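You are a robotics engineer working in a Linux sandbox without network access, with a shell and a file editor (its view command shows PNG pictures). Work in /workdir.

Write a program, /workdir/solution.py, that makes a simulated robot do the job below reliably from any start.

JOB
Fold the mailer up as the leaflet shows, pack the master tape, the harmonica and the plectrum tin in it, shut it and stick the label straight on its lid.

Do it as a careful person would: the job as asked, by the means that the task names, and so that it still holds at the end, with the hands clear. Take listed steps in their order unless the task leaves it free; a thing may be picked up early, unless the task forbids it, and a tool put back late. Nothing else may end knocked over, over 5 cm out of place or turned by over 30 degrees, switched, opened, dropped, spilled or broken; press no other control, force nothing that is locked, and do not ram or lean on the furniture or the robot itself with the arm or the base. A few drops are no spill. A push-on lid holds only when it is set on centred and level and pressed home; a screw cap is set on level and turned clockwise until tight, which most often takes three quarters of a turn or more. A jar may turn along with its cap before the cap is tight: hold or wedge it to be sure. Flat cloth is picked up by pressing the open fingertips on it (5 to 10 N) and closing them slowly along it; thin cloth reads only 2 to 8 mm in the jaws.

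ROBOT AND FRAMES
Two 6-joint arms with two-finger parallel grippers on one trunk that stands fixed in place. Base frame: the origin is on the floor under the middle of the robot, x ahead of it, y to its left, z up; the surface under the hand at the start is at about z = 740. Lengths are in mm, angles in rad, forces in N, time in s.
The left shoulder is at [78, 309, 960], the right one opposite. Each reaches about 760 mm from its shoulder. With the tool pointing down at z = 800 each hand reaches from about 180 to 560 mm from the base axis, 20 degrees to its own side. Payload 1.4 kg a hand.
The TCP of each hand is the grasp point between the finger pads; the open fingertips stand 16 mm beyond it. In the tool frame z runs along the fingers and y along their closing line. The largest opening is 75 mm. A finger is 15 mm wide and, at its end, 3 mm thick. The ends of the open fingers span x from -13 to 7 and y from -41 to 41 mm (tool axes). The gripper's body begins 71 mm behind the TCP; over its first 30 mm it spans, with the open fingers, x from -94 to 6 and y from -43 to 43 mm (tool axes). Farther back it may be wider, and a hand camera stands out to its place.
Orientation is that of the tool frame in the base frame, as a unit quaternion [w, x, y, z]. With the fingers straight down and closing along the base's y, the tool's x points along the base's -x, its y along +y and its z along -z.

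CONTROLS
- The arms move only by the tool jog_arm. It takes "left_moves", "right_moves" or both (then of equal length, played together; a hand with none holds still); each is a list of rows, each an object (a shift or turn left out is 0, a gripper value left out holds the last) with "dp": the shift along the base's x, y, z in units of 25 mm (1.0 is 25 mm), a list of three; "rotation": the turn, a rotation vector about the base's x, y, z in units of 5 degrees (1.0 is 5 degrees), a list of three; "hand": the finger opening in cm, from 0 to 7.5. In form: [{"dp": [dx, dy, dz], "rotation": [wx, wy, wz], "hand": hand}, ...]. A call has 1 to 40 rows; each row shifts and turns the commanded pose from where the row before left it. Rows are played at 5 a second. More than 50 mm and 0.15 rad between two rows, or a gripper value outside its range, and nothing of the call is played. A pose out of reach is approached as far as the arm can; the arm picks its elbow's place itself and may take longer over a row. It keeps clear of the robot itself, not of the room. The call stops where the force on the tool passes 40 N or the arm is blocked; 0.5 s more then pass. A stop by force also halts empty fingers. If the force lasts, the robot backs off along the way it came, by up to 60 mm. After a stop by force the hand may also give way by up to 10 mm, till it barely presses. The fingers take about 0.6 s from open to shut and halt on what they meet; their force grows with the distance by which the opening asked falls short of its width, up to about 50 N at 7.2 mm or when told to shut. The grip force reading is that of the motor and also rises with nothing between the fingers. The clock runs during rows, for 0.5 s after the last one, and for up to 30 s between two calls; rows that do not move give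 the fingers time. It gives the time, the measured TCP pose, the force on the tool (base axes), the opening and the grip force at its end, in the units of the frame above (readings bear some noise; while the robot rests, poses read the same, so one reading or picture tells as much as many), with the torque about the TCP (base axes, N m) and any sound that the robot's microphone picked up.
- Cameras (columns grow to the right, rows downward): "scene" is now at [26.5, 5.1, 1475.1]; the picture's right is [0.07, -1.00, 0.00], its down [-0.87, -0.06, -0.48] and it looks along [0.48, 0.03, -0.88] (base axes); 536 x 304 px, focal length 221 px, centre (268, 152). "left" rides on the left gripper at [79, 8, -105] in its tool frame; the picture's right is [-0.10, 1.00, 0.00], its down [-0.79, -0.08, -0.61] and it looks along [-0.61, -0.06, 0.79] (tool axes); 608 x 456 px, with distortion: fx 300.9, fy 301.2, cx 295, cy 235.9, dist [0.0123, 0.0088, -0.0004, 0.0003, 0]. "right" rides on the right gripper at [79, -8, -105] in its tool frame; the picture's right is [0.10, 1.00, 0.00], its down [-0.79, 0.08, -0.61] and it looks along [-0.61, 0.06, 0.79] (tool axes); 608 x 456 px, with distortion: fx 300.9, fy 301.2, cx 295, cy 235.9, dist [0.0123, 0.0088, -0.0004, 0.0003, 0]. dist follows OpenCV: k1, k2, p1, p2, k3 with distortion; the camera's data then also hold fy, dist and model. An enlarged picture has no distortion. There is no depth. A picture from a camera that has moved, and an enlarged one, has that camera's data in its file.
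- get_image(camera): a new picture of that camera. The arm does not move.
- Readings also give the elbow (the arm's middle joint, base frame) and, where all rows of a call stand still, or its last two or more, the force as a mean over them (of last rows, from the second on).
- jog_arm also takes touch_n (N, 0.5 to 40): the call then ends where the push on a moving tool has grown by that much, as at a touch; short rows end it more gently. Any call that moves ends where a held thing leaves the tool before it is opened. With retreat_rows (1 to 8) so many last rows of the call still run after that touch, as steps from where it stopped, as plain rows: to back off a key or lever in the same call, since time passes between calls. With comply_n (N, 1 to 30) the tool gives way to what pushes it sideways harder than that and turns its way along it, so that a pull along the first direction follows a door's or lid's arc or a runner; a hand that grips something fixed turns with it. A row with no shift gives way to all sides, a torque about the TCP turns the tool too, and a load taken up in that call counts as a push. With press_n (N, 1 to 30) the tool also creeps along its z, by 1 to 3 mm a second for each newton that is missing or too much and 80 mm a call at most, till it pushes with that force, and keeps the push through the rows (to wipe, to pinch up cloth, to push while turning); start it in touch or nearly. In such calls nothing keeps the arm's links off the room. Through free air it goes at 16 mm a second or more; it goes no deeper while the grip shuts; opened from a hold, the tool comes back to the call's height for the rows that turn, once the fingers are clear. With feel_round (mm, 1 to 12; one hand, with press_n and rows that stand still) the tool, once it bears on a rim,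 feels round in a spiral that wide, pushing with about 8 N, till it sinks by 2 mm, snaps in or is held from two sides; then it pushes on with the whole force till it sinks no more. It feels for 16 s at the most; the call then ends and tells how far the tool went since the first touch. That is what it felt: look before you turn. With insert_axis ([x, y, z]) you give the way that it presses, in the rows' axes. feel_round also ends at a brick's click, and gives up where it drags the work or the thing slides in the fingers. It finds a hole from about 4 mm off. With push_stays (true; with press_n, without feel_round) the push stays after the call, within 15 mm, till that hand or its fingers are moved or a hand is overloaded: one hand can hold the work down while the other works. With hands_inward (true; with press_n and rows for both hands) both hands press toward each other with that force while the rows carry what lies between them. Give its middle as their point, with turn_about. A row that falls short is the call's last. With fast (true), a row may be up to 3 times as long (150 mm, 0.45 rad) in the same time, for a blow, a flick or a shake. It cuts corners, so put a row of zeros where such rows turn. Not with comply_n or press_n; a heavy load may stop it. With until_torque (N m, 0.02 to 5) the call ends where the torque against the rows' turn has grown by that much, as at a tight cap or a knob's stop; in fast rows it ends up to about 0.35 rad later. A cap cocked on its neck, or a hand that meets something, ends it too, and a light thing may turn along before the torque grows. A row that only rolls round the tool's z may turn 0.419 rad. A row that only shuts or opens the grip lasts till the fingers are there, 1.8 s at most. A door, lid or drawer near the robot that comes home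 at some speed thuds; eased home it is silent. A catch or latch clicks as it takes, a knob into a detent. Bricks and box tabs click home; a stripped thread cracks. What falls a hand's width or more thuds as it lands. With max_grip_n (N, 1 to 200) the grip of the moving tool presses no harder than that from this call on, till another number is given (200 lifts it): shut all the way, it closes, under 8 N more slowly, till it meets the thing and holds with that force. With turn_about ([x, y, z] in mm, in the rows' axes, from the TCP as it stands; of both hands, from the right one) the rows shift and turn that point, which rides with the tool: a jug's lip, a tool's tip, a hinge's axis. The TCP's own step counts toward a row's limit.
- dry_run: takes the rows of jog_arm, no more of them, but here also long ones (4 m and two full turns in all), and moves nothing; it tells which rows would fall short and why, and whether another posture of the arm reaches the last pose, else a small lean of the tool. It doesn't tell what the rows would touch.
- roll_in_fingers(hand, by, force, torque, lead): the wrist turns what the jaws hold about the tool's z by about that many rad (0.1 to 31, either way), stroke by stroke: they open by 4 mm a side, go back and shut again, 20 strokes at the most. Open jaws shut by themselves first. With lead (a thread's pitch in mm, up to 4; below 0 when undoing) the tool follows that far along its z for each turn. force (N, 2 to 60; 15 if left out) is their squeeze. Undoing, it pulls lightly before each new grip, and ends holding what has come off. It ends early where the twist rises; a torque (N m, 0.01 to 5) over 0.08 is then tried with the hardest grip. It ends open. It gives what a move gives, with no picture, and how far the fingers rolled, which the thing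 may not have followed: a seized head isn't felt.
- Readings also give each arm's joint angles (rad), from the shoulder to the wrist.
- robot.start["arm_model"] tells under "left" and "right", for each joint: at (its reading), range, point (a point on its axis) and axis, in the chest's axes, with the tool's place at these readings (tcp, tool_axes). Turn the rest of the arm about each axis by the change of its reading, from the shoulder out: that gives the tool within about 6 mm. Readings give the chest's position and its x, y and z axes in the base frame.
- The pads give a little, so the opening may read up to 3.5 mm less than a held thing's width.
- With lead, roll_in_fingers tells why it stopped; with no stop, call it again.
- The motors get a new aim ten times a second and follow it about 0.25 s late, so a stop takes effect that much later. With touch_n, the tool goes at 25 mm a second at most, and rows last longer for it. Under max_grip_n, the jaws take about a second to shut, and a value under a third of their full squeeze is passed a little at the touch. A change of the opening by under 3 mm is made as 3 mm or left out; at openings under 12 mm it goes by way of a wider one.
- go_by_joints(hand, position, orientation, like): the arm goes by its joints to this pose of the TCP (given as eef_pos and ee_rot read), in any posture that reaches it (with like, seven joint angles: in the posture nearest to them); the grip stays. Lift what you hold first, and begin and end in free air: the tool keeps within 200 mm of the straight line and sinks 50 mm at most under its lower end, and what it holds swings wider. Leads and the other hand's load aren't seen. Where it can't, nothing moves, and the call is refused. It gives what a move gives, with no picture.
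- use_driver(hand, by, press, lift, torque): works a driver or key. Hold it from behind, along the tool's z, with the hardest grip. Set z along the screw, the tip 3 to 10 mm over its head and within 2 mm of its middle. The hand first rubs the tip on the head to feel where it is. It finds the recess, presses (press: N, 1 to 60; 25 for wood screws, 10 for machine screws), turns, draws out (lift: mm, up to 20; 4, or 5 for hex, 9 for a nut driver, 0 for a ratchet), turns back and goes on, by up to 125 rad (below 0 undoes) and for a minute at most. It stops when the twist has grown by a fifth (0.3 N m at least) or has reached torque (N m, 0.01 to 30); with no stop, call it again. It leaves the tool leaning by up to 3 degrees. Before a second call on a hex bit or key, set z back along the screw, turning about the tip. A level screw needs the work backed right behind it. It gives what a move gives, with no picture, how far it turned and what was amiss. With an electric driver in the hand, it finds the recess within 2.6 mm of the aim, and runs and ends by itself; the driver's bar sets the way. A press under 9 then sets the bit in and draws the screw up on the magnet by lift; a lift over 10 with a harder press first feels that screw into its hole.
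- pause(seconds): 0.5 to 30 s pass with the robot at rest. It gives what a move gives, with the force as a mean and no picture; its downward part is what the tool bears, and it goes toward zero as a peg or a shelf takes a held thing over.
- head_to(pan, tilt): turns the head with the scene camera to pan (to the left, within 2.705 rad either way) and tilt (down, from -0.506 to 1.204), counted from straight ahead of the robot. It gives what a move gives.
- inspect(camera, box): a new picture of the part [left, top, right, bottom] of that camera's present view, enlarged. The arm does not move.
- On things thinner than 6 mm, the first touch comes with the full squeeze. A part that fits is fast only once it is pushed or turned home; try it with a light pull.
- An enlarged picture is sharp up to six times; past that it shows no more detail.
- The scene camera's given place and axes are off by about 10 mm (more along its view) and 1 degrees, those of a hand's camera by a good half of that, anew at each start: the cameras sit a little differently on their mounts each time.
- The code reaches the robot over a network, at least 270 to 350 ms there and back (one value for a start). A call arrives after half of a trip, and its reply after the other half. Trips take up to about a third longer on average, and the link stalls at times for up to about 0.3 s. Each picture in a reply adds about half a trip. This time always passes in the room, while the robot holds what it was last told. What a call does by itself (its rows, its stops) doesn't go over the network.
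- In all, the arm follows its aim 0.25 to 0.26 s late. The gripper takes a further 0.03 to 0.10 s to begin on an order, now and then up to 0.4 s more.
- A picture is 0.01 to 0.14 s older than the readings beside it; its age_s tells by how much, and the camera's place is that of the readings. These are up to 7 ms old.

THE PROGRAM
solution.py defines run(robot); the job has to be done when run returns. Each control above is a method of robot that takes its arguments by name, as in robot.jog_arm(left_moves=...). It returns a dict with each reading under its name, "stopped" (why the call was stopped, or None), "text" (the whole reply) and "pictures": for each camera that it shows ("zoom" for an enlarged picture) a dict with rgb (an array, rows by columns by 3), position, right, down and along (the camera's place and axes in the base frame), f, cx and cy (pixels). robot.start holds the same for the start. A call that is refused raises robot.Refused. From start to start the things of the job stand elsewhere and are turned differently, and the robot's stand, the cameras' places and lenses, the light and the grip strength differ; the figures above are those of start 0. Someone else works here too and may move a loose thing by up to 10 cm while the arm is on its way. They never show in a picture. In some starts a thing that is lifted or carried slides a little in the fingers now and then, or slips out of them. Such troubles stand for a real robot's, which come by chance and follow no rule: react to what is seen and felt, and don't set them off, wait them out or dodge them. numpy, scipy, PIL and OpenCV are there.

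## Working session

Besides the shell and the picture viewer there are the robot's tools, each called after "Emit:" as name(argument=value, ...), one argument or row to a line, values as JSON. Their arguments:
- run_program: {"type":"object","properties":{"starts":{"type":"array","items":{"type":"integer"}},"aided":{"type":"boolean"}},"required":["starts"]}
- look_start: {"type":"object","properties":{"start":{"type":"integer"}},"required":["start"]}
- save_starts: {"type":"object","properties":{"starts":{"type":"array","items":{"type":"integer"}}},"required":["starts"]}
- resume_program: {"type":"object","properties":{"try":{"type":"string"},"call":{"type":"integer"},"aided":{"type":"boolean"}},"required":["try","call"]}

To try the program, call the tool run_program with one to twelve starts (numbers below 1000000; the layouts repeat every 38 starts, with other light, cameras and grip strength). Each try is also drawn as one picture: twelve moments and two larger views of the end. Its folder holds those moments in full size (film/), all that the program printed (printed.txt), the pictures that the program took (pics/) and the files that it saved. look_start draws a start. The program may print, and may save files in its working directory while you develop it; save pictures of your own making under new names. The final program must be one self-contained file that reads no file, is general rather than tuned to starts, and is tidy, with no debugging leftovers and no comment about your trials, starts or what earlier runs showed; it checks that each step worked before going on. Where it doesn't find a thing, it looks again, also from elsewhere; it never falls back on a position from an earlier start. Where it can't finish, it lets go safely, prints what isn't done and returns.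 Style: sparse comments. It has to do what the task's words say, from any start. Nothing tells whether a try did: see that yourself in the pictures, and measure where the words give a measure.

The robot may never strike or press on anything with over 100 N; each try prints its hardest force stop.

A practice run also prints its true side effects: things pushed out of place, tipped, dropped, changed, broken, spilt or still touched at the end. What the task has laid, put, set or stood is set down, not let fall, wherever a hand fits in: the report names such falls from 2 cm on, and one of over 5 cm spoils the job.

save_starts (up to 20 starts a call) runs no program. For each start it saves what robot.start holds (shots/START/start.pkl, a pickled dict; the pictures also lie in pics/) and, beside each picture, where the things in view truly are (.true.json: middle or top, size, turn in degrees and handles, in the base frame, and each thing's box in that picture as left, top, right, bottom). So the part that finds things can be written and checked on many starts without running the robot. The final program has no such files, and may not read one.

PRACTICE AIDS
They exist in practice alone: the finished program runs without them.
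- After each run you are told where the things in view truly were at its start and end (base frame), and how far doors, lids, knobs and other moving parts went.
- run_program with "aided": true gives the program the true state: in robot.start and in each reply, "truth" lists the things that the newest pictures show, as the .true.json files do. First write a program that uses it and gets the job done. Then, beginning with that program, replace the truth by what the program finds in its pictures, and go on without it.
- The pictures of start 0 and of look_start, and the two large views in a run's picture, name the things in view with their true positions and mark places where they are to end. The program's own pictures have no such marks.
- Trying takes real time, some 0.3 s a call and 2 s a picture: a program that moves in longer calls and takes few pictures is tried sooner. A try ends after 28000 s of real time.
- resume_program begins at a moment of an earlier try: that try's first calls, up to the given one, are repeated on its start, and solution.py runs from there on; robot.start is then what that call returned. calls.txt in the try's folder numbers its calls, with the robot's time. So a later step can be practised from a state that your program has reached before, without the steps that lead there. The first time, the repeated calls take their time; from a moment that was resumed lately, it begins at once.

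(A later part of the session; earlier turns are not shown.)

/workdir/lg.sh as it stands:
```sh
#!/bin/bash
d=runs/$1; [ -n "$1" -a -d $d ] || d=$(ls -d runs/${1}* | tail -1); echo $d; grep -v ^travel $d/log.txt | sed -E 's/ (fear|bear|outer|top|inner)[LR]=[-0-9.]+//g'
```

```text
truly, parts that move: mailer left front ear turns from 90 (shut) to 0 (open) degrees: -0 at the start, -0.2 to 167 on the way, 89.5 at the end; mailer left outer wall turns from 90 (shut) to 0 (open) degrees: -0 at the start, -0.1 to 89.9 on the way, 89.7 at the end; mailer left wall top turns from 90 (shut) to 0 (open) degrees: 0 at the start, 0 to 93.2 on the way, 81.4 at the end; mailer left inner wall turns from 90 (shut) to 0 (open) degrees: 0 at the start, 0 to 108.2 on the way, 97.9 at the end; mailer front wall turns from 90 (shut) to 0 (open) degrees: 0 at the start, 0 to 134.3 on the way, 89.3 at the end; mailer right inner wall turns from 90 (shut) to 0 (open) degrees: 0 at the start, 0 to 110.8 on the way, 99.1 at the end; mailer right wall top turns from 90 (shut) to 0 (open) degrees: 0 at the start, -0.1 to 81.2 on the way, 80.2 at the end; mailer left back ear turns from 90 (shut) to 0 (open) degrees: 0 at the start, -12.7 to 152 on the way, 89.5 at the end
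Trouble: the plectrum tin does not show in the mailer
Trouble: the plectrum tin was not found
Trouble: the plectrum tin was not found
Trouble: the plectrum tin was not found
Trouble: the plectrum tin was not found
Trouble: the plectrum tin was not found
Trouble: the plectrum tin was not found

start 83: the program ran to its end; ended at 1088 s after 477 calls; force stops 0; side effects: none; picture: runs/081_start83/film.png
truly, at the start (base frame, mm): mailer middle [384.0, 128.0, 741.0], turned -134.0 degrees; master tape middle [513.0, -234.0, 752.0], turned 91.0 degrees; mailer inside top [387.0, 125.0, 743.0], turned -134.0 degrees; harmonica middle [417.0, -230.0, 753.0], turned 84.0 degrees; plectrum tin middle [331.0, -226.0, 752.0], turned 94.0 degrees; label middle [471.0, 458.0, 815.0], turned -77.0 degrees; mailer front wall middle [319.0, 192.0, 741.0], turned to 0.0 degrees (shut 90.0, open 0.0); mailer left front ear middle [393.0, 266.0, 741.0], turned to -0.0 degrees (shut 90.0, open 0.0); mailer right back ear middle [376.0, -11.0, 741.0], turned to 0.0 degrees (shut 90.0, open 0.0); mailer right inner wall middle [248.0, -13.0, 741.0], turned to 0.0 degrees (shut 90.0, open 0.0); mailer right wall top middle [274.0, 15.0, 741.0], turned to 0.0 degrees (shut 90.0, open 0.0); mailer left outer wall middle [467.0, 213.0, 741.0], turned to -0.0 degrees (shut 90.0, open 0.0); mailer right lid wing middle [446.0, -70.0, 741.0], turned to 0.0 degrees (shut 90.0, open 0.0); mailer right front ear middle [246.0, 116.0, 741.0], turned to -0.0 degrees (shut 90.0, open 0.0); mailer right outer wall middle [301.0, 42.0, 741.0], turned to -0.0 degrees (shut 90.0, open 0.0); mailer left wall top middle [494.0, 241.0, 741.0], turned to 0.0 degrees (shut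 90.0, open 0.0)
truly, at the end (base frame, mm): mailer middle [411.0, -40.0, 741.0], turned -99.0 degrees; label middle [407.0, -63.0, 812.0], turned -98.0 degrees; mailer right wall top middle [399.0, -119.0, 813.0], turned to 76.8 degrees (shut 90.0, open 0.0); purple post tray middle [415.0, -230.0, 746.0], turned 87.0 degrees; mailer right front ear middle [368.0, -114.0, 776.0], turned to 89.7 degrees (shut 90.0, open 0.0); mailer right outer wall middle [399.0, -122.0, 777.0], turned to 89.8 degrees (shut 90.0, open 0.0); mailer right inner wall middle [400.0, -115.0, 779.0], turned to 102.4 degrees (shut 90.0, open 0.0); mailer right lid wing middle [403.0, -108.0, 784.0], turned to 97.6 degrees (shut 90.0, open 0.0); mailer left wall top middle [423.0, 40.0, 813.0], turned to 84.2 degrees (shut 90.0, open 0.0); mailer lid middle [412.0, -40.0, 810.0], turned to 91.5 degrees (shut 90.0, open 0.0); mailer front wall middle [355.0, -31.0, 777.0], turned to 89.4 degrees (shut 90.0, open 0.0); mailer tuck flap middle [358.0, -31.0, 776.0], turned to 88.2 degrees (shut 90.0, open 0.0); mailer left outer wall middle [424.0, 43.0, 777.0], turned to 89.6 degrees (shut 90.0, open 0.0); mailer left inner wall middle [423.0, 36.0, 778.0], turned to 95.2 degrees (shut 90.0, open 0.0); mailer left lid wing middle [424.0, 28.0, 784.0], turned to 96.3 degrees (shut 90.0, open 0.0); mailer back wall middle [467.0, -48.0, 777.0], turned to 91.0 degrees (shut 90.0, open 0.0)
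truly, parts that move: mailer front wall turns from 90 (shut) to 0 (open) degrees: 0 at the start, 0 to 134.3 on the way, 89.4 at the end; mailer left front ear turns from 90 (shut) to 0 (open) degrees: -0 at the start, -0.2 to 168.2 on the way, 89.5 at the end; mailer right back ear turns from 90 (shut) to 0 (open) degrees: 0 at the start, -13.6 to 153.6 on the way, 89.5 at the end; mailer right inner wall turns from 90 (shut) to 0 (open) degrees: 0 at the start, 0 to 112.4 on the way, 102.4 at the end; mailer right wall top turns from 90 (shut) to 0 (open) degrees: 0 at the start, 0 to 79.5 on the way, 76.8 at the end; mailer left outer wall turns from 90 (shut) to 0 (open) degrees: -0 at the start, -0 to 90.1 on the way, 89.6 at the end; mailer right lid wing turns from 90 (shut) to 0 (open) degrees: 0 at the start, 0 to 168 on the way, 97.6 at the end; mailer right front ear turns from 90 (shut) to 0 (open) degrees: -0 at the start, -0.2 to 162.6 on the way, 89.7 at the end

start 84: the program ran to its end; ended at 1186 s after 523 calls; force stops 0; side effects: none; picture: runs/081_start84/film.png
truly, at the start (base frame, mm): mailer middle [535.0, -99.0, 741.0], turned 33.0 degrees; master tape middle [584.0, -497.0, 752.0], turned 52.0 degrees; mailer inside top [532.0, -96.0, 743.0], turned 33.0 degrees; harmonica middle [512.0, -434.0, 753.0], turned 45.0 degrees; plectrum tin middle [447.0, -377.0, 752.0], turned 55.0 degrees; label middle [527.0, 311.0, 815.0], turned -125.0 degrees; mailer left lid wing middle [353.0, 1.0, 741.0], turned to 0.0 degrees (shut 90.0, open 0.0); mailer tuck flap middle [389.0, 127.0, 741.0], turned to -0.0 degrees (shut 90.0, open 0.0); mailer left back ear middle [397.0, -80.0, 741.0], turned to 0.0 degrees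 (shut 90.0, open 0.0); mailer lid middle [436.0, 54.0, 741.0], turned to -0.0 degrees (shut 90.0, open 0.0); mailer back wall middle [485.0, -22.0, 741.0], turned to -0.0 degrees (shut 90.0, open 0.0); mailer left wall top middle [402.0, -185.0, 741.0], turned to 0.0 degrees (shut 90.0, open 0.0); mailer left outer wall middle [434.0, -164.0, 741.0], turned to -0.0 degrees (shut 90.0, open 0.0); mailer left inner wall middle [370.0, -205.0, 741.0], turned to 0.0 degrees (shut 90.0, open 0.0); mailer right lid wing middle [519.0, 107.0, 741.0], turned to 0.0 degrees (shut 90.0, open 0.0); mailer right back ear middle [574.0, 34.0, 741.0], turned to 0.0 degrees (shut 90.0, open 0.0)
truly, at the end (base frame, mm): mailer middle [408.0, -42.0, 741.0], turned -92.0 degrees; label middle [408.0, -51.0, 812.0], turned -92.0 degrees; mailer right wall top middle [405.0, -122.0, 813.0], turned to 79.3 degrees (shut 90.0, open 0.0); mailer right front ear middle [373.0, -121.0, 776.0], turned to 90.0 degrees (shut 90.0, open 0.0); mailer right outer wall middle [405.0, -125.0, 777.0], turned to 89.7 degrees (shut 90.0, open 0.0); mailer right inner wall middle [405.0, -118.0, 779.0], turned to 100.0 degrees (shut 90.0, open 0.0); mailer right lid wing middle [407.0, -110.0, 784.0], turned to 98.8 degrees (shut 90.0, open 0.0); mailer lid middle [409.0, -42.0, 810.0], turned to 91.5 degrees (shut 90.0, open 0.0); mailer front wall middle [351.0, -40.0, 777.0], turned to 89.4 degrees (shut 90.0, open 0.0); mailer tuck flap middle [354.0, -40.0, 776.0], turned to 88.1 degrees (shut 90.0, open 0.0); mailer left wall top middle [412.0, 38.0, 813.0], turned to 83.8 degrees (shut 90.0, open 0.0); mailer back wall middle [464.0, -44.0, 777.0], turned to 90.9 degrees (shut 90.0, open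 0.0); label feeder middle [559.0, 290.0, 777.0], turned -125.0 degrees; mailer left outer wall middle [412.0, 41.0, 777.0], turned to 89.6 degrees (shut 90.0, open 0.0); mailer left inner wall middle [411.0, 34.0, 778.0], turned to 95.6 degrees (shut 90.0, open 0.0); mailer left lid wing middle [413.0, 27.0, 784.0], turned to 96.1 degrees (shut 90.0, open 0.0)
truly, parts that move: mailer left lid wing turns from 90 (shut) to 0 (open) degrees: 0 at the start, -1.4 to 165.4 on the way, 96.1 at the end; mailer tuck flap turns from 90 (shut) to 0 (open) degrees: -0 at the start, -1.2 to 113.8 on the way, 88.1 at the end; mailer left back ear turns from 90 (shut) to 0 (open) degrees: 0 at the start, -11.4 to 162.5 on the way, 89.5 at the end; mailer lid turns from 90 (shut) to 0 (open) degrees: -0 at the start, -8.8 to 91.5 on the way, 91.5 at the end; mailer back wall turns from 90 (shut) to 0 (open) degrees: -0 at the start, -0 to 140.6 on the way, 90.9 at the end; mailer left wall top turns from 90 (shut) to 0 (open) degrees: 0 at the start, -0.2 to 98 on the way, 83.8 at the end; mailer left outer wall turns from 90 (shut) to 0 (open) degrees: -0 at the start, -0 to 90 on the way, 89.6 at the end; mailer left inner wall turns from 90 (shut) to 0 (open) degrees: 0 at the start, 0 to 107 on the way, 95.6 at the end

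start 86: the program ran to its end; ended at 1107 s after 471 calls; force stops 0; side effects: none; picture: runs/081_start86/film.png
truly, at the start (base frame, mm): mailer middle [434.0, -110.0, 741.0], turned 14.0 degrees; master tape middle [437.0, -496.0, 752.0], turned -68.0 degrees; mailer inside top [433.0, -106.0, 743.0], turned 14.0 degrees; harmonica middle [528.0, -465.0, 753.0], turned -76.0 degrees; plectrum tin middle [610.0, -438.0, 752.0], turned -65.0 degrees; label middle [478.0, 258.0, 815.0], turned -84.0 degrees; label feeder middle [515.0, 261.0, 777.0], turned -84.0 degrees; mailer tuck flap middle [370.0, 152.0, 741.0], turned to -0.0 degrees (shut 90.0, open 0.0); mailer lid middle [391.0, 68.0, 741.0], turned to -0.0 degrees (shut 90.0, open 0.0); mailer left lid wing middle [295.0, 44.0, 741.0], turned to 0.0 degrees (shut 90.0, open 0.0); mailer right lid wing middle [486.0, 91.0, 741.0], turned to 0.0 degrees (shut 90.0, open 0.0); purple post tray middle [520.0, -468.0, 746.0], turned -71.0 degrees; mailer left front ear middle [353.0, -222.0, 741.0], turned to -0.0 degrees (shut 90.0, open 0.0)
truly, at the end (base frame, mm): mailer middle [408.0, -69.0, 741.0], turned -92.0 degrees; label middle [409.0, -92.0, 812.0], turned -92.0 degrees; mailer right wall top middle [405.0, -149.0, 813.0], turned to 80.0 degrees (shut 90.0, open 0.0); mailer right front ear middle [373.0, -148.0, 776.0], turned to 89.6 degrees (shut 90.0, open 0.0); mailer right outer wall middle [405.0, -152.0, 777.0], turned to 89.7 degrees (shut 90.0, open 0.0); mailer right inner wall middle [405.0, -145.0, 779.0], turned to 99.3 degrees (shut 90.0, open 0.0); mailer right lid wing middle [407.0, -137.0, 784.0], turned to 97.3 degrees (shut 90.0, open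 0.0); mailer lid middle [408.0, -69.0, 810.0], turned to 91.5 degrees (shut 90.0, open 0.0); mailer front wall middle [351.0, -67.0, 777.0], turned to 89.4 degrees (shut 90.0, open 0.0); mailer tuck flap middle [354.0, -67.0, 776.0], turned to 88.2 degrees (shut 90.0, open 0.0); label feeder middle [515.0, 261.0, 777.0], turned -84.0 degrees; mailer left wall top middle [410.0, 12.0, 813.0], turned to 82.6 degrees (shut 90.0, open 0.0); mailer left front ear middle [379.0, 13.0, 776.0], turned to 89.5 degrees (shut 90.0, open 0.0); mailer left outer wall middle [410.0, 15.0, 777.0], turned to 89.7 degrees (shut 90.0, open 0.0); mailer back wall middle [464.0, -70.0, 777.0], turned to 90.9 degrees (shut 90.0, open 0.0); mailer left inner wall middle [410.0, 8.0, 778.0], turned to 96.8 degrees (shut 90.0, open 0.0)
truly, parts that move: mailer tuck flap turns from 90 (shut) to 0 (open) degrees: -0 at the start, -0.7 to 113.1 on the way, 88.2 at the end; mailer lid turns from 90 (shut) to 0 (open) degrees: -0 at the start, -7.9 to 91.5 on the way, 91.5 at the end; mailer left lid wing turns from 90 (shut) to 0 (open) degrees: 0 at the start, -3.3 to 170 on the way, 98.9 at the end; mailer right lid wing turns from 90 (shut) to 0 (open) degrees: 0 at the start, 0 to 167.7 on the way, 97.3 at the end; mailer left front ear turns from 90 (shut) to 0 (open) degrees: -0 at the start, -13.8 to 171.8 on the way, 89.5 at the end; mailer left inner wall turns from 90 (shut) to 0 (open) degrees: -0 at the start, -0 to 109 on the way, 96.8 at the end; mailer left wall top turns from 90 (shut) to 0 (open) degrees: -0 at the start, -0.1 to 94.7 on the way, 82.6 at the end; mailer left outer wall turns from 90 (shut) to 0 (open) degrees: -0 at the start, -0 to 89.9 on the way, 89.7 at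 the end

start 89: the program ran to its end; ended at 1392 s after 599 calls; force stops 0; side effects: none; picture: runs/081_start89/film.png
truly, at the start (base frame, mm): mailer middle [419.0, -112.0, 741.0], turned -36.0 degrees; master tape middle [541.0, -392.0, 752.0], turned 89.0 degrees; mailer inside top [421.0, -109.0, 743.0], turned -36.0 degrees; harmonica middle [445.0, -386.0, 753.0], turned 82.0 degrees; plectrum tin middle [358.0, -380.0, 752.0], turned 92.0 degrees; label middle [425.0, 289.0, 815.0], turned -84.0 degrees; mailer left inner wall middle [261.0, 4.0, 741.0], turned to 0.0 degrees (shut 90.0, open 0.0); mailer left wall top middle [292.0, -18.0, 741.0], turned to 0.0 degrees (shut 90.0, open 0.0); mailer left outer wall middle [323.0, -41.0, 741.0], turned to -0.0 degrees (shut 90.0, open 0.0); mailer left back ear middle [388.0, 24.0, 741.0], turned to 0.0 degrees (shut 90.0, open 0.0); mailer left front ear middle [281.0, -123.0, 741.0], turned to -0.0 degrees (shut 90.0, open 0.0); mailer left lid wing middle [448.0, 93.0, 741.0], turned to 0.0 degrees (shut 90.0, open 0.0); purple post tray middle [453.0, -386.0, 746.0], turned 86.0 degrees; mailer right front ear middle [450.0, -247.0, 741.0], turned to -0.0 degrees (shut 90.0, open 0.0); mailer front wall middle [365.0, -186.0, 741.0], turned to 0.0 degrees (shut 90.0, open 0.0); mailer back wall middle [474.0, -37.0, 741.0], turned to -0.0 degrees (shut 90.0, open 0.0)
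truly, at the end (base frame, mm): mailer middle [424.0, -51.0, 741.0], turned -92.0 degrees; label middle [428.0, -68.0, 812.0], turned -92.0 degrees; mailer right wall top middle [421.0, -132.0, 813.0], turned to 79.6 degrees (shut 90.0, open 0.0); label feeder middle [463.0, 293.0, 777.0], turned -84.0 degrees; mailer right front ear middle [390.0, -130.0, 776.0], turned to 89.7 degrees (shut 90.0, open 0.0); mailer right outer wall middle [421.0, -135.0, 777.0], turned to 89.7 degrees (shut 90.0, open 0.0); mailer right inner wall middle [422.0, -128.0, 779.0], turned to 99.8 degrees (shut 90.0, open 0.0); mailer right lid wing middle [424.0, -119.0, 784.0], turned to 100.4 degrees (shut 90.0, open 0.0); purple post tray middle [453.0, -386.0, 746.0], turned 86.0 degrees; mailer front wall middle [367.0, -49.0, 777.0], turned to 89.4 degrees (shut 90.0, open 0.0); mailer lid middle [425.0, -51.0, 810.0], turned to 91.4 degrees (shut 90.0, open 0.0); mailer tuck flap middle [370.0, -49.0, 776.0], turned to 88.2 degrees (shut 90.0, open 0.0); mailer left wall top middle [427.0, 29.0, 813.0], turned to 81.3 degrees (shut 90.0, open 0.0); mailer left front ear middle [396.0, 30.0, 776.0], turned to 89.5 degrees (shut 90.0, open 0.0); mailer left outer wall middle [427.0, 32.0, 777.0], turned to 89.7 degrees (shut 90.0, open 0.0); mailer left inner wall middle [427.0, 25.0, 779.0], turned to 98.0 degrees (shut 90.0, open 0.0)
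truly, parts that move: mailer left inner wall turns from 90 (shut) to 0 (open) degrees: 0 at the start, 0 to 112.3 on the way, 98 at the end; mailer left wall top turns from 90 (shut) to 0 (open) degrees: 0 at the start, -0.1 to 93.3 on the way, 81.3 at the end; mailer left outer wall turns from 90 (shut) to 0 (open) degrees: -0 at the start, -0 to 90 on the way, 89.7 at the end; mailer left back ear turns from 90 (shut) to 0 (open) degrees: 0 at the start, -14.5 to 159.8 on the way, 89.5 at the end; mailer left front ear turns from 90 (shut) to 0 (open) degrees: -0 at the start, -15 to 165.4 on the way, 89.5 at the end; mailer left lid wing turns from 90 (shut) to 0 (open) degrees: 0 at the start, -0.1 to 165.2 on the way, 96.1 at the end; mailer right front ear turns from 90 (shut) to 0 (open) degrees: -0 at the start, -15 to 164.8 on the way, 89.7 at the end; mailer front wall turns from 90 (shut) to 0 (open) degrees: 0 at the start, 0 to 142.3 on the way, 89.4 at the end
Trouble: the label is no longer where it was
Trouble: the label is no longer where it was
Trouble: the label is no longer where it was
Trouble: the label is no longer where it was
Trouble: the label is no longer where it was

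start 91: the program ran to its end; ended at 1141 s after 485 calls; force stops 0; side effects: none; picture: runs/081_start91/film.png
truly, at the start (base frame, mm): mailer middle [398.0, 4.0, 741.0], turned -56.0 degrees; master tape middle [578.0, -448.0, 752.0], turned 90.0 degrees; mailer inside top [402.0, 6.0, 743.0], turned -56.0 degrees; harmonica middle [482.0, -443.0, 753.0], turned 83.0 degrees; plectrum tin middle [395.0, -439.0, 752.0], turned 93.0 degrees; label middle [469.0, 290.0, 815.0], turned -68.0 degrees; label feeder middle [504.0, 305.0, 777.0], turned -68.0 degrees; mailer left lid wing middle [496.0, 187.0, 741.0], turned to 0.0 degrees (shut 90.0, open 0.0); purple post tray middle [490.0, -444.0, 746.0], turned 87.0 degrees; mailer left inner wall middle [290.0, 168.0, 741.0], turned to 0.0 degrees (shut 90.0, open 0.0); mailer left back ear middle [416.0, 142.0, 741.0], turned to 0.0 degrees (shut 90.0, open 0.0); mailer left wall top middle [311.0, 136.0, 741.0], turned to 0.0 degrees (shut 90.0, open 0.0); mailer left outer wall middle [332.0, 103.0, 741.0], turned to -0.0 degrees (shut 90.0, open 0.0); mailer lid middle [550.0, 105.0, 741.0], turned to -0.0 degrees (shut 90.0, open 0.0); mailer tuck flap middle [622.0, 153.0, 741.0], turned to -0.0 degrees (shut 90.0, open 0.0); mailer back wall middle [475.0, 55.0, 741.0], turned to -0.0 degrees (shut 90.0, open 0.0)
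truly, at the end (base frame, mm): mailer middle [419.0, -95.0, 741.0], turned -93.0 degrees; label middle [419.0, -114.0, 812.0], turned -93.0 degrees; mailer right wall top middle [415.0, -175.0, 813.0], turned to 82.0 degrees (shut 90.0, open 0.0); mailer right front ear middle [383.0, -173.0, 776.0], turned to 89.9 degrees (shut 90.0, open 0.0); mailer right outer wall middle [415.0, -178.0, 777.0], turned to 89.7 degrees (shut 90.0, open 0.0); mailer right inner wall middle [415.0, -171.0, 779.0], turned to 97.4 degrees (shut 90.0, open 0.0); mailer right lid wing middle [417.0, -163.0, 784.0], turned to 97.4 degrees (shut 90.0, open 0.0); mailer front wall middle [362.0, -92.0, 777.0], turned to 89.3 degrees (shut 90.0, open 0.0); mailer lid middle [419.0, -95.0, 810.0], turned to 91.4 degrees (shut 90.0, open 0.0); mailer tuck flap middle [365.0, -92.0, 776.0], turned to 88.3 degrees (shut 90.0, open 0.0); label feeder middle [504.0, 305.0, 777.0], turned -67.0 degrees; mailer back wall middle [475.0, -98.0, 777.0], turned to 91.0 degrees (shut 90.0, open 0.0); mailer left wall top middle [423.0, -15.0, 813.0], turned to 81.1 degrees (shut 90.0, open 0.0); mailer left lid wing middle [424.0, -26.0, 784.0], turned to 97.1 degrees (shut 90.0, open 0.0); mailer left front ear middle [391.0, -13.0, 776.0], turned to 89.5 degrees (shut 90.0, open 0.0); mailer left inner wall middle [423.0, -18.0, 779.0], turned to 98.3 degrees (shut 90.0, open 0.0)
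truly, parts that move: mailer left lid wing turns from 90 (shut) to 0 (open) degrees: 0 at the start, -4.9 to 166.6 on the way, 97.1 at the end; mailer left inner wall turns from 90 (shut) to 0 (open) degrees: 0 at the start, 0 to 110 on the way, 98.3 at the end; mailer left back ear turns from 90 (shut) to 0 (open) degrees: 0 at the start, -8.8 to 172 on the way, 89.5 at the end; mailer left wall top turns from 90 (shut) to 0 (open) degrees: 0 at the start, -0.2 to 94.5 on the way, 81.1 at the end; mailer left outer wall turns from 90 (shut) to 0 (open) degrees: -0 at the start, -0 to 90 on the way, 89.7 at the end; mailer lid turns from 90 (shut) to 0 (open) degrees: -0 at the start, -8.4 to 91.4 on the way, 91.4 at the end; mailer tuck flap turns from 90 (shut) to 0 (open) degrees: -0 at the start, -0.9 to 113.2 on the way, 88.3 at the end; mailer back wall turns from 90 (shut) to 0 (open) degrees: -0 at the start, -0 to 139.4 on the way, 91 at the end

start 92: the program ran to its end; ended at 1038 s after 508 calls; force stops 0; side effects: none; picture: runs/081_start92/film.png
truly, at the start (base frame, mm): mailer middle [429.0, -59.0, 741.0], turned -92.0 degrees; master tape middle [370.0, -368.0, 752.0], turned -85.0 degrees; mailer inside top [433.0, -60.0, 743.0], turned -92.0 degrees; harmonica middle [465.0, -364.0, 753.0], turned -92.0 degrees; plectrum tin middle [552.0, -361.0, 752.0], turned -82.0 degrees; label middle [485.0, 303.0, 815.0], turned -102.0 degrees; mailer right inner wall middle [422.0, -255.0, 741.0], turned to 0.0 degrees (shut 90.0, open 0.0); purple post tray middle [457.0, -365.0, 746.0], turned -88.0 degrees; mailer right wall top middle [423.0, -217.0, 741.0], turned to 0.0 degrees (shut 90.0, open 0.0); mailer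 right outer wall middle [425.0, -178.0, 741.0], turned to -0.0 degrees (shut 90.0, open 0.0); mailer right front ear middle [334.0, -161.0, 741.0], turned to -0.0 degrees (shut 90.0, open 0.0); label feeder middle [522.0, 295.0, 777.0], turned -102.0 degrees; mailer right back ear middle [516.0, -168.0, 741.0], turned to 0.0 degrees (shut 90.0, open 0.0); mailer front wall middle [337.0, -56.0, 741.0], turned to 0.0 degrees (shut 90.0, open 0.0); mailer left inner wall middle [436.0, 137.0, 741.0], turned to 0.0 degrees (shut 90.0, open 0.0); mailer right lid wing middle [607.0, -164.0, 741.0], turned to 0.0 degrees (shut 90.0, open 0.0)
truly, at the end (base frame, mm): mailer middle [409.0, -71.0, 741.0], turned -93.0 degrees; master tape middle [411.0, -71.0, 751.0], turned -3.0 degrees; harmonica middle [412.0, -79.0, 768.0], turned 86.0 degrees; plectrum tin middle [410.0, -74.0, 785.0], turned -2.0 degrees; label middle [485.0, 303.0, 815.0], turned -102.0 degrees; mailer right wall top middle [404.0, -151.0, 813.0], turned to 78.2 degrees (shut 90.0, open 0.0); mailer right lid wing middle [461.0, -172.0, 867.0], turned to 0.2 degrees (shut 90.0, open 0.0); mailer right front ear middle [372.0, -149.0, 776.0], turned to 89.5 degrees (shut 90.0, open 0.0); mailer right outer wall middle [404.0, -154.0, 777.0], turned to 89.7 degrees (shut 90.0, open 0.0); mailer right inner wall middle [404.0, -147.0, 779.0], turned to 101.1 degrees (shut 90.0, open 0.0); mailer tuck flap middle [468.0, -74.0, 954.0], turned to -0.9 degrees (shut 90.0, open 0.0); mailer front wall middle [352.0, -67.0, 777.0], turned to 89.4 degrees (shut 90.0, open 0.0); mailer lid middle [467.0, -74.0, 867.0], turned to -0.1 degrees (shut 90.0, open 0.0); purple post tray middle [457.0, -365.0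, 746.0], turned -88.0 degrees; label feeder middle [522.0, 295.0, 777.0], turned -102.0 degrees; mailer back wall middle [465.0, -74.0, 777.0], turned to 89.3 degrees (shut 90.0, open 0.0)
truly, parts that move: mailer right inner wall turns from 90 (shut) to 0 (open) degrees: 0 at the start, 0 to 108.7 on the way, 101.1 at the end; mailer right wall top turns from 90 (shut) to 0 (open) degrees: 0 at the start, -0.1 to 81.2 on the way, 78.2 at the end; mailer right outer wall turns from 90 (shut) to 0 (open) degrees: -0 at the start, -0 to 90.3 on the way, 89.7 at the end; mailer right front ear turns from 90 (shut) to 0 (open) degrees: -0 at the start, -12.1 to 167.6 on the way, 89.5 at the end; mailer right back ear turns from 90 (shut) to 0 (open) degrees: 0 at the start, -13 to 158.7 on the way, 89.5 at the end; mailer front wall turns from 90 (shut) to 0 (open) degrees: 0 at the start, 0 to 140.9 on the way, 89.4 at the end; mailer left inner wall turns from 90 (shut) to 0 (open) degrees: 0 at the start, 0 to 107.4 on the way, 96.2 at the end; mailer right lid wing turns from 90 (shut) to 0 (open) degrees: 0 at the start, 0 to 0.2 on the way, 0.2 at the end
Trouble: the plectrum tin does not show in the mailer
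Trouble: the plectrum tin was not found
Trouble: the plectrum tin was not found
Trouble: the plectrum tin was not found
Trouble: the plectrum tin was not found
Trouble: the plectrum tin was not found
Trouble: the plectrum tin was not found

start 93: the program ran to its end; ended at 1164 s after 514 calls; force stops 0; side effects: none; picture: runs/081_start93/film.png
truly, at the start (base frame, mm): mailer middle [429.0, 98.0, 741.0], turned -106.0 degrees; master tape middle [383.0, -261.0, 752.0], turned -99.0 degrees; mailer inside top [432.0, 97.0, 743.0], turned -106.0 degrees; harmonica middle [477.0, -280.0, 753.0], turned -106.0 degrees; plectrum tin middle [562.0, -297.0, 752.0], turned -96.0 degrees; label middle [484.0, 392.0, 815.0], turned -95.0 degrees; label feeder middle [522.0, 388.0, 777.0], turned -95.0 degrees; mailer left front ear middle [370.0, 224.0, 741.0], turned to -0.0 degrees (shut 90.0, open 0.0); purple post tray middle [469.0, -278.0, 746.0], turned -102.0 degrees; mailer left inner wall middle [483.0, 286.0, 741.0], turned to 0.0 degrees (shut 90.0, open 0.0); mailer left wall top middle [472.0, 249.0, 741.0], turned to 0.0 degrees (shut 90.0, open 0.0); mailer left outer wall middle [461.0, 212.0, 741.0], turned to -0.0 degrees (shut 90.0, open 0.0); mailer front wall middle [340.0, 123.0, 741.0], turned to 0.0 degrees (shut 90.0, open 0.0)
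truly, at the end (base frame, mm): mailer middle [417.0, -53.0, 741.0], turned -99.0 degrees; label middle [414.0, -76.0, 812.0], turned -98.0 degrees; mailer right wall top middle [405.0, -132.0, 813.0], turned to 77.8 degrees (shut 90.0, open 0.0); mailer right outer wall middle [404.0, -135.0, 777.0], turned to 89.7 degrees (shut 90.0, open 0.0); mailer right inner wall middle [406.0, -128.0, 779.0], turned to 101.5 degrees (shut 90.0, open 0.0); mailer right lid wing middle [408.0, -121.0, 784.0], turned to 96.4 degrees (shut 90.0, open 0.0); purple post tray middle [461.0, -286.0, 746.0], turned -103.0 degrees; mailer lid middle [417.0, -53.0, 810.0], turned to 91.5 degrees (shut 90.0, open 0.0); mailer front wall middle [361.0, -44.0, 777.0], turned to 89.4 degrees (shut 90.0, open 0.0); mailer tuck flap middle [364.0, -45.0, 776.0], turned to 88.2 degrees (shut 90.0, open 0.0); label feeder middle [522.0, 388.0, 777.0], turned -95.0 degrees; mailer left wall top middle [429.0, 26.0, 813.0], turned to 82.4 degrees (shut 90.0, open 0.0); mailer back wall middle [472.0, -61.0, 777.0], turned to 90.9 degrees (shut 90.0, open 0.0); mailer left outer wall middle [429.0, 30.0, 777.0], turned to 89.7 degrees (shut 90.0, open 0.0); mailer left inner wall middle [428.0, 23.0, 778.0], turned to 97.0 degrees (shut 90.0, open 0.0); mailer left lid wing middle [429.0, 15.0, 784.0], turned to 96.6 degrees (shut 90.0, open 0.0)
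truly, parts that move: mailer left front ear turns from 90 (shut) to 0 (open) degrees: -0 at the start, -14.8 to 163.9 on the way, 89.5 at the end; mailer left inner wall turns from 90 (shut) to 0 (open) degrees: 0 at the start, 0 to 110.1 on the way, 97 at the end; mailer left wall top turns from 90 (shut) to 0 (open) degrees: 0 at the start, -0.1 to 94.1 on the way, 82.4 at the end; mailer left outer wall turns from 90 (shut) to 0 (open) degrees: -0 at the start, -0 to 90 on the way, 89.7 at the end; mailer front wall turns from 90 (shut) to 0 (open) degrees: 0 at the start, 0 to 142.3 on the way, 89.4 at the end; mailer right inner wall turns from 90 (shut) to 0 (open) degrees: 0 at the start, -0.8 to 117 on the way, 101.5 at the end; mailer right front ear turns from 90 (shut) to 0 (open) degrees: -0 at the start, -14.8 to 172 on the way, 89.9 at the end; mailer right outer wall turns from 90 (shut) to 0 (open) degrees: -0 at the start, -0.1 to 90.3 on the way, 89.7 at the end
Trouble: the right wall is not in the jaws

start 95: the program ran to its end; ended at 1154 s after 506 calls; force stops 0; side effects: none; picture: runs/081_start95/film.png
truly, at the start (base frame, mm): mailer middle [370.0, 55.0, 741.0], turned -37.0 degrees; master tape middle [313.0, -231.0, 752.0], turned -114.0 degrees; mailer inside top [373.0, 58.0, 743.0], turned -37.0 degrees; harmonica middle [398.0, -275.0, 753.0], turned -121.0 degrees; plectrum tin middle [476.0, -314.0, 752.0], turned -111.0 degrees; label middle [380.0, 438.0, 815.0], turned -88.0 degrees; mailer left outer wall middle [275.0, 126.0, 741.0], turned to -0.0 degrees (shut 90.0, open 0.0); mailer left wall top middle [244.0, 149.0, 741.0], turned to 0.0 degrees (shut 90.0, open 0.0); mailer left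 back ear middle [340.0, 190.0, 741.0], turned to 0.0 degrees (shut 90.0, open 0.0); mailer left inner wall middle [213.0, 172.0, 741.0], turned to 0.0 degrees (shut 90.0, open 0.0); mailer left front ear middle [232.0, 45.0, 741.0], turned to -0.0 degrees (shut 90.0, open 0.0); mailer back wall middle [425.0, 129.0, 741.0], turned to -0.0 degrees (shut 90.0, open 0.0); mailer front wall middle [316.0, -19.0, 741.0], turned to 0.0 degrees (shut 90.0, open 0.0); mailer left lid wing middle [400.0, 260.0, 741.0], turned to 0.0 degrees (shut 90.0, open 0.0); mailer right front ear middle [401.0, -81.0, 741.0], turned to -0.0 degrees (shut 90.0, open 0.0); mailer lid middle [479.0, 201.0, 741.0], turned to -0.0 degrees (shut 90.0, open 0.0)
truly, at the end (base frame, mm): mailer middle [402.0, -25.0, 741.0], turned -93.0 degrees; label middle [403.0, -46.0, 812.0], turned -93.0 degrees; purple post tray middle [391.0, -271.0, 746.0], turned -117.0 degrees; mailer right wall top middle [398.0, -105.0, 813.0], turned to 79.9 degrees (shut 90.0, open 0.0); mailer right front ear middle [367.0, -103.0, 776.0], turned to 89.7 degrees (shut 90.0, open 0.0); mailer right outer wall middle [398.0, -108.0, 777.0], turned to 89.7 degrees (shut 90.0, open 0.0); mailer right inner wall middle [398.0, -101.0, 779.0], turned to 99.4 degrees (shut 90.0, open 0.0); mailer right lid wing middle [401.0, -92.0, 784.0], turned to 100.4 degrees (shut 90.0, open 0.0); label feeder middle [418.0, 440.0, 777.0], turned -88.0 degrees; mailer left wall top middle [406.0, 55.0, 813.0], turned to 82.1 degrees (shut 90.0, open 0.0); mailer left front ear middle [374.0, 57.0, 776.0], turned to 89.5 degrees (shut 90.0, open 0.0); mailer left outer wall middle [406.0, 59.0, 777.0], turned to 89.7 degrees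 (shut 90.0, open 0.0); mailer left inner wall middle [406.0, 51.0, 778.0], turned to 97.3 degrees (shut 90.0, open 0.0); mailer lid middle [402.0, -25.0, 810.0], turned to 91.5 degrees (shut 90.0, open 0.0); mailer left lid wing middle [407.0, 45.0, 784.0], turned to 94.0 degrees (shut 90.0, open 0.0); mailer front wall middle [345.0, -22.0, 777.0], turned to 89.4 degrees (shut 90.0, open 0.0)
truly, parts that move: mailer left outer wall turns from 90 (shut) to 0 (open) degrees: -0 at the start, -0.1 to 90.1 on the way, 89.7 at the end; mailer left wall top turns from 90 (shut) to 0 (open) degrees: 0 at the start, 0 to 98.3 on the way, 82.1 at the end; mailer left back ear turns from 90 (shut) to 0 (open) degrees: 0 at the start, -14 to 163.7 on the way, 89.5 at the end; mailer left inner wall turns from 90 (shut) to 0 (open) degrees: 0 at the start, -0.1 to 110.1 on the way, 97.3 at the end; mailer left front ear turns from 90 (shut) to 0 (open) degrees: -0 at the start, -5.4 to 166 on the way, 89.5 at the end; mailer back wall turns from 90 (shut) to 0 (open) degrees: -0 at the start, -0 to 141.9 on the way, 90.9 at the end; mailer front wall turns from 90 (shut) to 0 (open) degrees: 0 at the start, 0 to 137.6 on the way, 89.4 at the end; mailer left lid wing turns from 90 (shut) to 0 (open) degrees: 0 at the start, -0.4 to 162 on the way, 94 at the end
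Trouble: a panel did not stay folded

start 96: the program ran to its end; ended at 1014 s after 444 calls; force stops 0; side effects: none; picture: runs/081_start96/film.png
truly, at the start (base frame, mm): mailer middle [549.0, 92.0, 741.0], turned 124.0 degrees; master tape middle [594.0, -345.0, 752.0], turned 123.0 degrees; mailer inside top [546.0, 89.0, 743.0], turned 124.0 degrees; harmonica middle [511.0, -394.0, 753.0], turned 116.0 degrees; plectrum tin middle [436.0, -438.0, 752.0], turned 126.0 degrees; label middle [537.0, 346.0, 815.0], turned -80.0 degrees; mailer right inner wall middle [440.0, 254.0, 741.0], turned to 0.0 degrees (shut 90.0, open 0.0); label feeder middle [574.0, 353.0, 777.0], turned -80.0 degrees; mailer right wall top middle [461.0, 222.0, 741.0], turned to 0.0 degrees (shut 90.0, open 0.0); purple post tray middle [518.0, -390.0, 746.0], turned 120.0 degrees; mailer right outer wall middle [483.0, 190.0, 741.0], turned to -0.0 degrees (shut 90.0, open 0.0); mailer right back ear middle [415.0, 128.0, 741.0], turned to 0.0 degrees (shut 90.0, open 0.0); mailer right front ear middle [566.0, 229.0, 741.0], turned to -0.0 degrees (shut 90.0, open 0.0)
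truly, at the end (base frame, mm): mailer middle [404.0, -26.0, 741.0], turned -96.0 degrees; label middle [404.0, -46.0, 812.0], turned -97.0 degrees; mailer right wall top middle [395.0, -105.0, 813.0], turned to 80.0 degrees (shut 90.0, open 0.0); mailer right outer wall middle [395.0, -109.0, 777.0], turned to 89.7 degrees (shut 90.0, open 0.0); mailer right inner wall middle [396.0, -102.0, 779.0], turned to 99.4 degrees (shut 90.0, open 0.0); mailer right lid wing middle [398.0, -94.0, 784.0], turned to 98.5 degrees (shut 90.0, open 0.0); mailer left wall top middle [413.0, 54.0, 813.0], turned to 83.2 degrees (shut 90.0, open 0.0); mailer left front ear middle [381.0, 57.0, 776.0], turned to 89.6 degrees (shut 90.0, open 0.0); mailer left outer wall middle [413.0, 57.0, 777.0], turned to 89.7 degrees (shut 90.0, open 0.0); mailer left inner wall middle [412.0, 50.0, 778.0], turned to 96.2 degrees (shut 90.0, open 0.0); mailer left lid wing middle [413.0, 43.0, 784.0], turned to 95.2 degrees (shut 90.0, open 0.0); mailer lid middle [404.0, -26.0, 810.0], turned to 91.4 degrees (shut 90.0, open 0.0); mailer front wall middle [347.0, -19.0, 777.0], turned to 89.4 degrees (shut 90.0, open 0.0); mailer tuck flap middle [350.0, -20.0, 776.0], turned to 88.2 degrees (shut 90.0, open 0.0); purple post tray middle [518.0, -390.0, 746.0], turned 120.0 degrees; mailer back wall middle [460.0, -32.0, 777.0], turned to 91.0 degrees (shut 90.0, open 0.0)
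truly, parts that move: mailer right inner wall turns from 90 (shut) to 0 (open) degrees: 0 at the start, 0 to 112.1 on the way, 99.4 at the end; mailer right wall top turns from 90 (shut) to 0 (open) degrees: 0 at the start, 0 to 81.6 on the way, 80 at the end; mailer right outer wall turns from 90 (shut) to 0 (open) degrees: -0 at the start, -0 to 90.4 on the way, 89.7 at the end; mailer right back ear turns from 90 (shut) to 0 (open) degrees: 0 at the start, -14 to 152.2 on the way, 89.5 at the end; mailer right front ear turns from 90 (shut) to 0 (open) degrees: -0 at the start, -14.4 to 166.2 on the way, 89.6 at the end; mailer right lid wing turns from 90 (shut) to 0 (open) degrees: 0 at the start, 0 to 169.3 on the way, 98.5 at the end; mailer back wall turns from 90 (shut) to 0 (open) degrees: -0 at the start, -0 to 141.8 on the way, 91 at the end; mailer lid turns from 90 (shut) to 0 (open) degrees: -0 at the start, -7.7 to 91.4 on the way, 91.4 at the end
```

```bash
cd /workdir && for s in 77 82 92 83 84 86 89 91 93 95 96; do echo "$s: $(grep '^inside' runs/081_start$s/log.txt | awk '{print $2, $NF}' | cut -c1-4,9- | awk '{printf "%s %s | ", substr($1,1,4), $NF}' | cut -c1-140)"; done; echo; grep -n -A14 'latch' runs/081_start81/log.txt | tail -32 | sed -E 's/ (fear|bear|outer|top|inner)L=[-0-9.]+//g' | cut -c1-220
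```

```text
77: mast mast0.47 | mast mast.45 | harm 0.4 | harm 0.79 | plec 0.12 | plec 0.09 | plec 0.12 | plec 0.11 | plec 0.12 | plec 0.12 | plec 0.12 | pl
82: mast mast0.45 | mast mast.57 | harm 0.45 | harm 0.75 | plec 0.16 | plec 0.23 | plec 0.21 | plec 0.22 | plec 0.21 | plec 0.21 | plec 0.21 | p
92: mast mast0.48 | mast mast.51 | harm 0.4 | harm 0.7 | plec 0.16 | plec 0.06 | plec 0.08 | plec 0.08 | plec 0.08 | plec 0.07 | plec 0.08 | ple
83: mast mast0.46 | mast mast.52 | harm 0.39 | harm 0.71 | plec 0.16 | plec 0.27 | 
84: mast mast0.46 | mast mast.41 | harm 0.39 | harm 0.77 | plec 0.17 | plec 0.27 | 
86: mast mast0.46 | mast mast.49 | harm 0.44 | harm 0.75 | plec 0.17 | plec 0.29 | 
89: mast mast0.48 | mast mast.46 | harm 0.37 | harm 0.77 | plec 0.12 | plec 0.42 | 
91: mast mast0.47 | mast mast.56 | harm 0.45 | harm 0.77 | plec 0.14 | plec 0.43 | 
93: mast mast0.47 | mast mast.47 | harm 0.34 | harm 0.76 | plec 0.14 | plec 0.34 | 
95: mast mast0.46 | mast mast.46 | harm 0.36 | harm 0.82 | plec 0.14 | plec 0.44 | 
96: mast mast0.45 | mast mast.48 | harm 0.39 | harm 0.76 | plec 0.12 | plec 0.35 | 

156:latch 0 9.2 0 @431,74,0,-91 back=82.5 front=88.6 bearR=89.5 fearR=89.5 innerR=107.5 wingR=0.2 outerR=89.9 topR=72.6
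157-  TIGHT 222 hands 25 joint margins [48.8 58. ]
158:latch -4 10.6 0 @431,74,0,-91 back=82.8 front=88.6 bearR=90.1 fearR=90.0 innerR=101.5 wingR=0.2 outerR=90.3 topR=78.7
159-  TEXT 223 heard: click, click
160-  TIGHT 223 hands 13 joint margins [48.8 55.1]
161:latch -8 14.4 2 @431,74,0,-91 back=83.1 front=88.6 bearR=90.1 fearR=90.0 innerR=100.6 wingR=0.2 outerR=90.3 topR=79.6
162-travel left (0, 0, 0, 1) 35 2 400 [21, 65]
163-CHECKPOINT right call 227 t 551.0
164-== left
165-place 595 [420. -75.] -92.0 room 25
166-passing 72.36
167-locate [416.7 -72.5] -91.62 {} moved [-2.3 -3.4  0.4] sd [1.8 1.9 0.3] 142 288
168-locate [411.1 -70. ] -93.73 {} moved [-5.6  5.5  2.3] sd [1.8 2.1 0.4] 125 283
169-travel left (0, 0, 0, 1) 35 2 344 [65, 65]
170-travel right (0, 50, 56, 1) 35 59 866 [1, 65]
171-locate [ 362.2 -373.6] 178.63 {} moved [ 7.8 -1.4 -1.4] sd [1.9 3.1 0.7] 56 368
172-FAILED the mailer could not be made out ['left_wall:140', 'locate:144'] @234,-342,228,-90 back=87.2 front=89.5 lid=-0.5 bearR=89.5 fearR=89.5 innerR=101.4 wingR=0.2 outerR=89.8 topR=78.9
173-  TEXT 238 heard: thud
174-travel left (0, 0, 0, 1) 35 2 347 [65, 65]
175-travel right (0, 0, 0, 1) 35 2 331 [65, 65]
```

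```bash
cd /workdir && grep -n -A60 '== label' runs/081_start89/log.txt | grep -v 'travel\|locate\|truth' | cut -c1-200 | head -50; echo; grep -n -B12 -A12 FAILED runs/081_start93/log.txt | grep -v travel | sed -E 's/ (fear|bear|outer|top|inner)L=[-0-9.]+//g'| cut -c1-220 | head -40; echo;  grep -n -B8 -A1 FAILED runs/081_start95/log.txt | grep -v travel | sed -E 's/ (fear|bear|outer|top|inner)[LR]=[-0-9.]+//g'| cut -c1-220
```

```text
363:== label
364-spot label [427.8  10.8 812. ] 90.74 -0.34 0.39
365-label [-54.4  10.   72. ] -177.27 False
367-spot label [416.5 297.5 815. ] 95.87 0.95 1.0
368-find [[425.0, 289.0, 815.0], -84.0]
369-label plan [-0.2  1.   0. ] -0.98 (25, 25) 7.98
371-  TIGHT 495 hands 397 joint margins [ 3.7 33.2]
372-spot label [438.9 295.3 815. ] 159.51 0.5 0.43
373-label at [22.4 -2.3] 63.64 True
374-FAILED the label is no longer where it was ['stick_label:226', 'take_label:32', 'confirm_label:23'] @424,-51,0,-92 fearL=89.5 innerL=98.0 outerL=89.7 topL=81.3 fearR=89.8 innerR=99.7 wingR=100.4 o
375-  TIGHT 497 hands 398 joint margins [ 3.7 33.2]
376-  TIGHT 498 hands 390 joint margins [ 3.7 33.2]
381-spot label [427.3  10.6 812. ] 90.91 -0.34 0.37
382-label [-54.4   9.8  72. ] -177.12 False
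384-spot label [416.5 297.6 815. ] 95.76 0.95 1.0
385-find [[425.0, 289.0, 815.0], -84.0]
386-label plan [-0.2  1.   0. ] -0.98 (25, 25) 7.98
388-  TIGHT 507 hands 393 joint margins [ 2.9 32.6]
389-spot label [428.7 311.5 815. ] 6.47 0.51 0.69
390-label at [12.3 13.9] -89.29 True
391-FAILED the label is no longer where it was ['stick_label:226', 'take_label:32', 'confirm_label:23'] @424,-51,0,-92 fearL=89.5 innerL=98.0 outerL=89.7 topL=81.3 fearR=89.8 innerR=99.7 wingR=100.4 o
392-  TIGHT 509 hands 395 joint margins [ 2.4 32.4]
393-  TIGHT 510 hands 388 joint margins [ 2.4 32.4]
398-spot label [427.9  10.9 812. ] 90.92 -0.33 0.38
399-label [-54.3  10.   72. ] -177.16 False
401-spot label [416.5 297.5 815. ] 95.79 0.95 1.0
402-find [[425.0, 289.0, 815.0], -84.0]
403-label plan [-0.2  1.   0. ] -0.98 (25, 25) 7.98
405-  TIGHT 519 hands 383 joint margins [ 3.  33.2]
406-spot label [428.7 311.5 815. ] 6.37 0.51 0.69
407-label at [12.2 14. ] -89.42 True
408-FAILED the label is no longer where it was ['stick_label:226', 'take_label:32', 'confirm_label:23'] @424,-51,0,-92 fearL=89.5 innerL=98.0 outerL=89.7 topL=81.3 fearR=89.8 innerR=99.7 wingR=100.4 o
409-  TIGHT 521 hands 384 joint margins [ 2.6 33.1]
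414-spot label [427.3  10.8 812. ] 90.91 -0.34 0.39
415-label [-54.2   9.8  72. ] -177.07 False
417-spot label [416.5 297.6 815. ] 95.76 0.95 1.0
418-find [[425.0, 289.0, 815.0], -84.0]
419-label plan [-0.2  1.   0. ] -0.98 (25, 25) 7.98
421-  TIGHT 532 hands 372 joint margins [ 3.9 32.9]
422-spot label [428.7 311.5 815. ] 6.71 0.51 0.68
423-label at [12.2 13.9] -89.05 True

145-ear @445,-2,1,-93 back=67.8 front=87.5 bearR=-0.8 fearR=172.0 outerR=0.2 topR=0.4
147-ear @446,-2,1,-93 back=56.3 front=87.6 bearR=147.4 fearR=99.5 topR=0.3
149-straight @422,13,0,-92 back=82.4 front=92.5 lid=-0.4 bearR=84.7 fearR=99.3 topR=0.3
150-straight @422,13,0,-92 back=82.4 front=92.5 bearR=84.7 fearR=99.3 topR=0.3
152-under -13.8 3.52 -19.4 @423,15,0,-91 back=80.7 front=92.5 fearR=99.3 innerR=1.2 topR=1.2
153-under -17.1 2.23 0.91 @423,17,0,-91 back=80.2 front=92.5 fearR=99.3 innerR=4.7 outerR=4.0 topR=5.1
154-sweep (90, 121, -14, 54, 25, 1) @423,17,0,-91 back=80.2 front=92.5 bearR=84.6 fearR=99.3 innerR=6.6 outerR=0.8 topR=7.1
155-rolled 10.9 @423,16,0,-91 back=79.8 front=92.4 bearR=84.6 fearR=92.5 innerR=-0.8 outerR=0.8 topR=-0.7
156-squeezed 2.4 @424,16,1,-92 back=79.7 front=92.4 bearR=89.1 fearR=88.9 innerR=-0.8 outerR=0.8 topR=-0.7
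157:FAILED the right wall is not in the jaws ['right_wall:126', 'right_work:113', 'make_side_wall:254', 'roll_side_wall:216'] @424,16,1,-92 back=79.7 front=92.4 bearR=89.1 fearR=88.9 innerR=-0.8 outerR=0.8 topR=-0.7
160-locate [409.    8.7] -91.13 {'outerR': 4, 'topR': -3, 'innerR': -1} moved [-16.2 -20.4   0.8] sd [1.2 1.3 0.2 1.1 6.6 6.8] 871 1215
161-locate [409.    8.7] -91.13 {'outerR': 4, 'topR': -3, 'innerR': -1} moved [-16.2 -20.4   0.8] sd [1.2 1.3 0.2 1.1 6.6 6.8] 871 1215
162-locate [408.6   8.8] -91.12 {'outerR': 33, 'topR': -2, 'innerR': -2} moved [-16.3 -20.8   0.8] sd [1.3 1.3 0.2 5.3 9.  9.2] 713 1295
163-locate [408.7  10. ] -91.14 {'outerR': 47, 'topR': 0, 'innerR': 75} moved [-17.5 -20.7   0.8] sd [1.4 1.3 0.2 3.9 9.2 9. ] 658 1212
164-locate [408.8   9.8] -91.14 {'outerR': 52, 'topR': 40, 'innerR': 75} moved [-17.3 -20.6   0.8] sd [1.4 1.3 0.2 7.5 7.4 7.7] 666 1259
165-locate [408.8   9.7] -91.12 {'outerR': 95, 'topR': 88, 'innerR': 90} moved [-17.2 -20.6   0.8] sd [ 1.3  1.3  0.2  1.2  8.8 10. ] 777 1305
166-   truth [424.0, 16.0, 741.0] -92.0 @424,16,0,-92 wingL=0.2 fearR=88.9 innerR=-0.8 outerR=0.8 topR=-0.7
167-place 595 [430.  -3.] -91.0 room 25
168-passing 85.11
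169-place 1 [409.    8.7] -91.13 room 25

315-wing @396,-23,1,-92 back=90.1 wingL=1.1 lid=-0.7 wingR=172.0 tuck=22.9
316-wing @397,-22,1,-92 back=90.1 wingL=1.2 wingR=100.8 tuck=22.9
319-locate [390.  -20.4] -92.31 {'lid': 5, 'tuck': 62, 'wingR': 88} moved [5.8 0.7 0.3] sd [ 1.2  1.4  0.2  0.6 13.2  1.7] 851 1214
320-locate [390.1 -20.4] -92.34 {'lid': 5, 'tuck': 4, 'wingR': 88} moved [5.8 0.8 0.3] sd [ 1.2  1.4  0.2  0.5 11.1  1.5] 863 1202
321-locate [390.  -20.2] -92.46 {'lid': -6, 'tuck': 65, 'wingR': 6} moved [5.7 0.7 0.1] sd [1.3 1.4 0.3 0.4 4.  2.7] 788 1223
322-   truth [398.0, -22.0, 741.0] -92.0 @398,-22,0,-92 wingL=1.0 wingR=100.8
323:FAILED a panel did not stay folded ['right_flaps:197', 'check_folds:91'] @398,-22,0,-92 wingL=1.0 wingR=100.8
```

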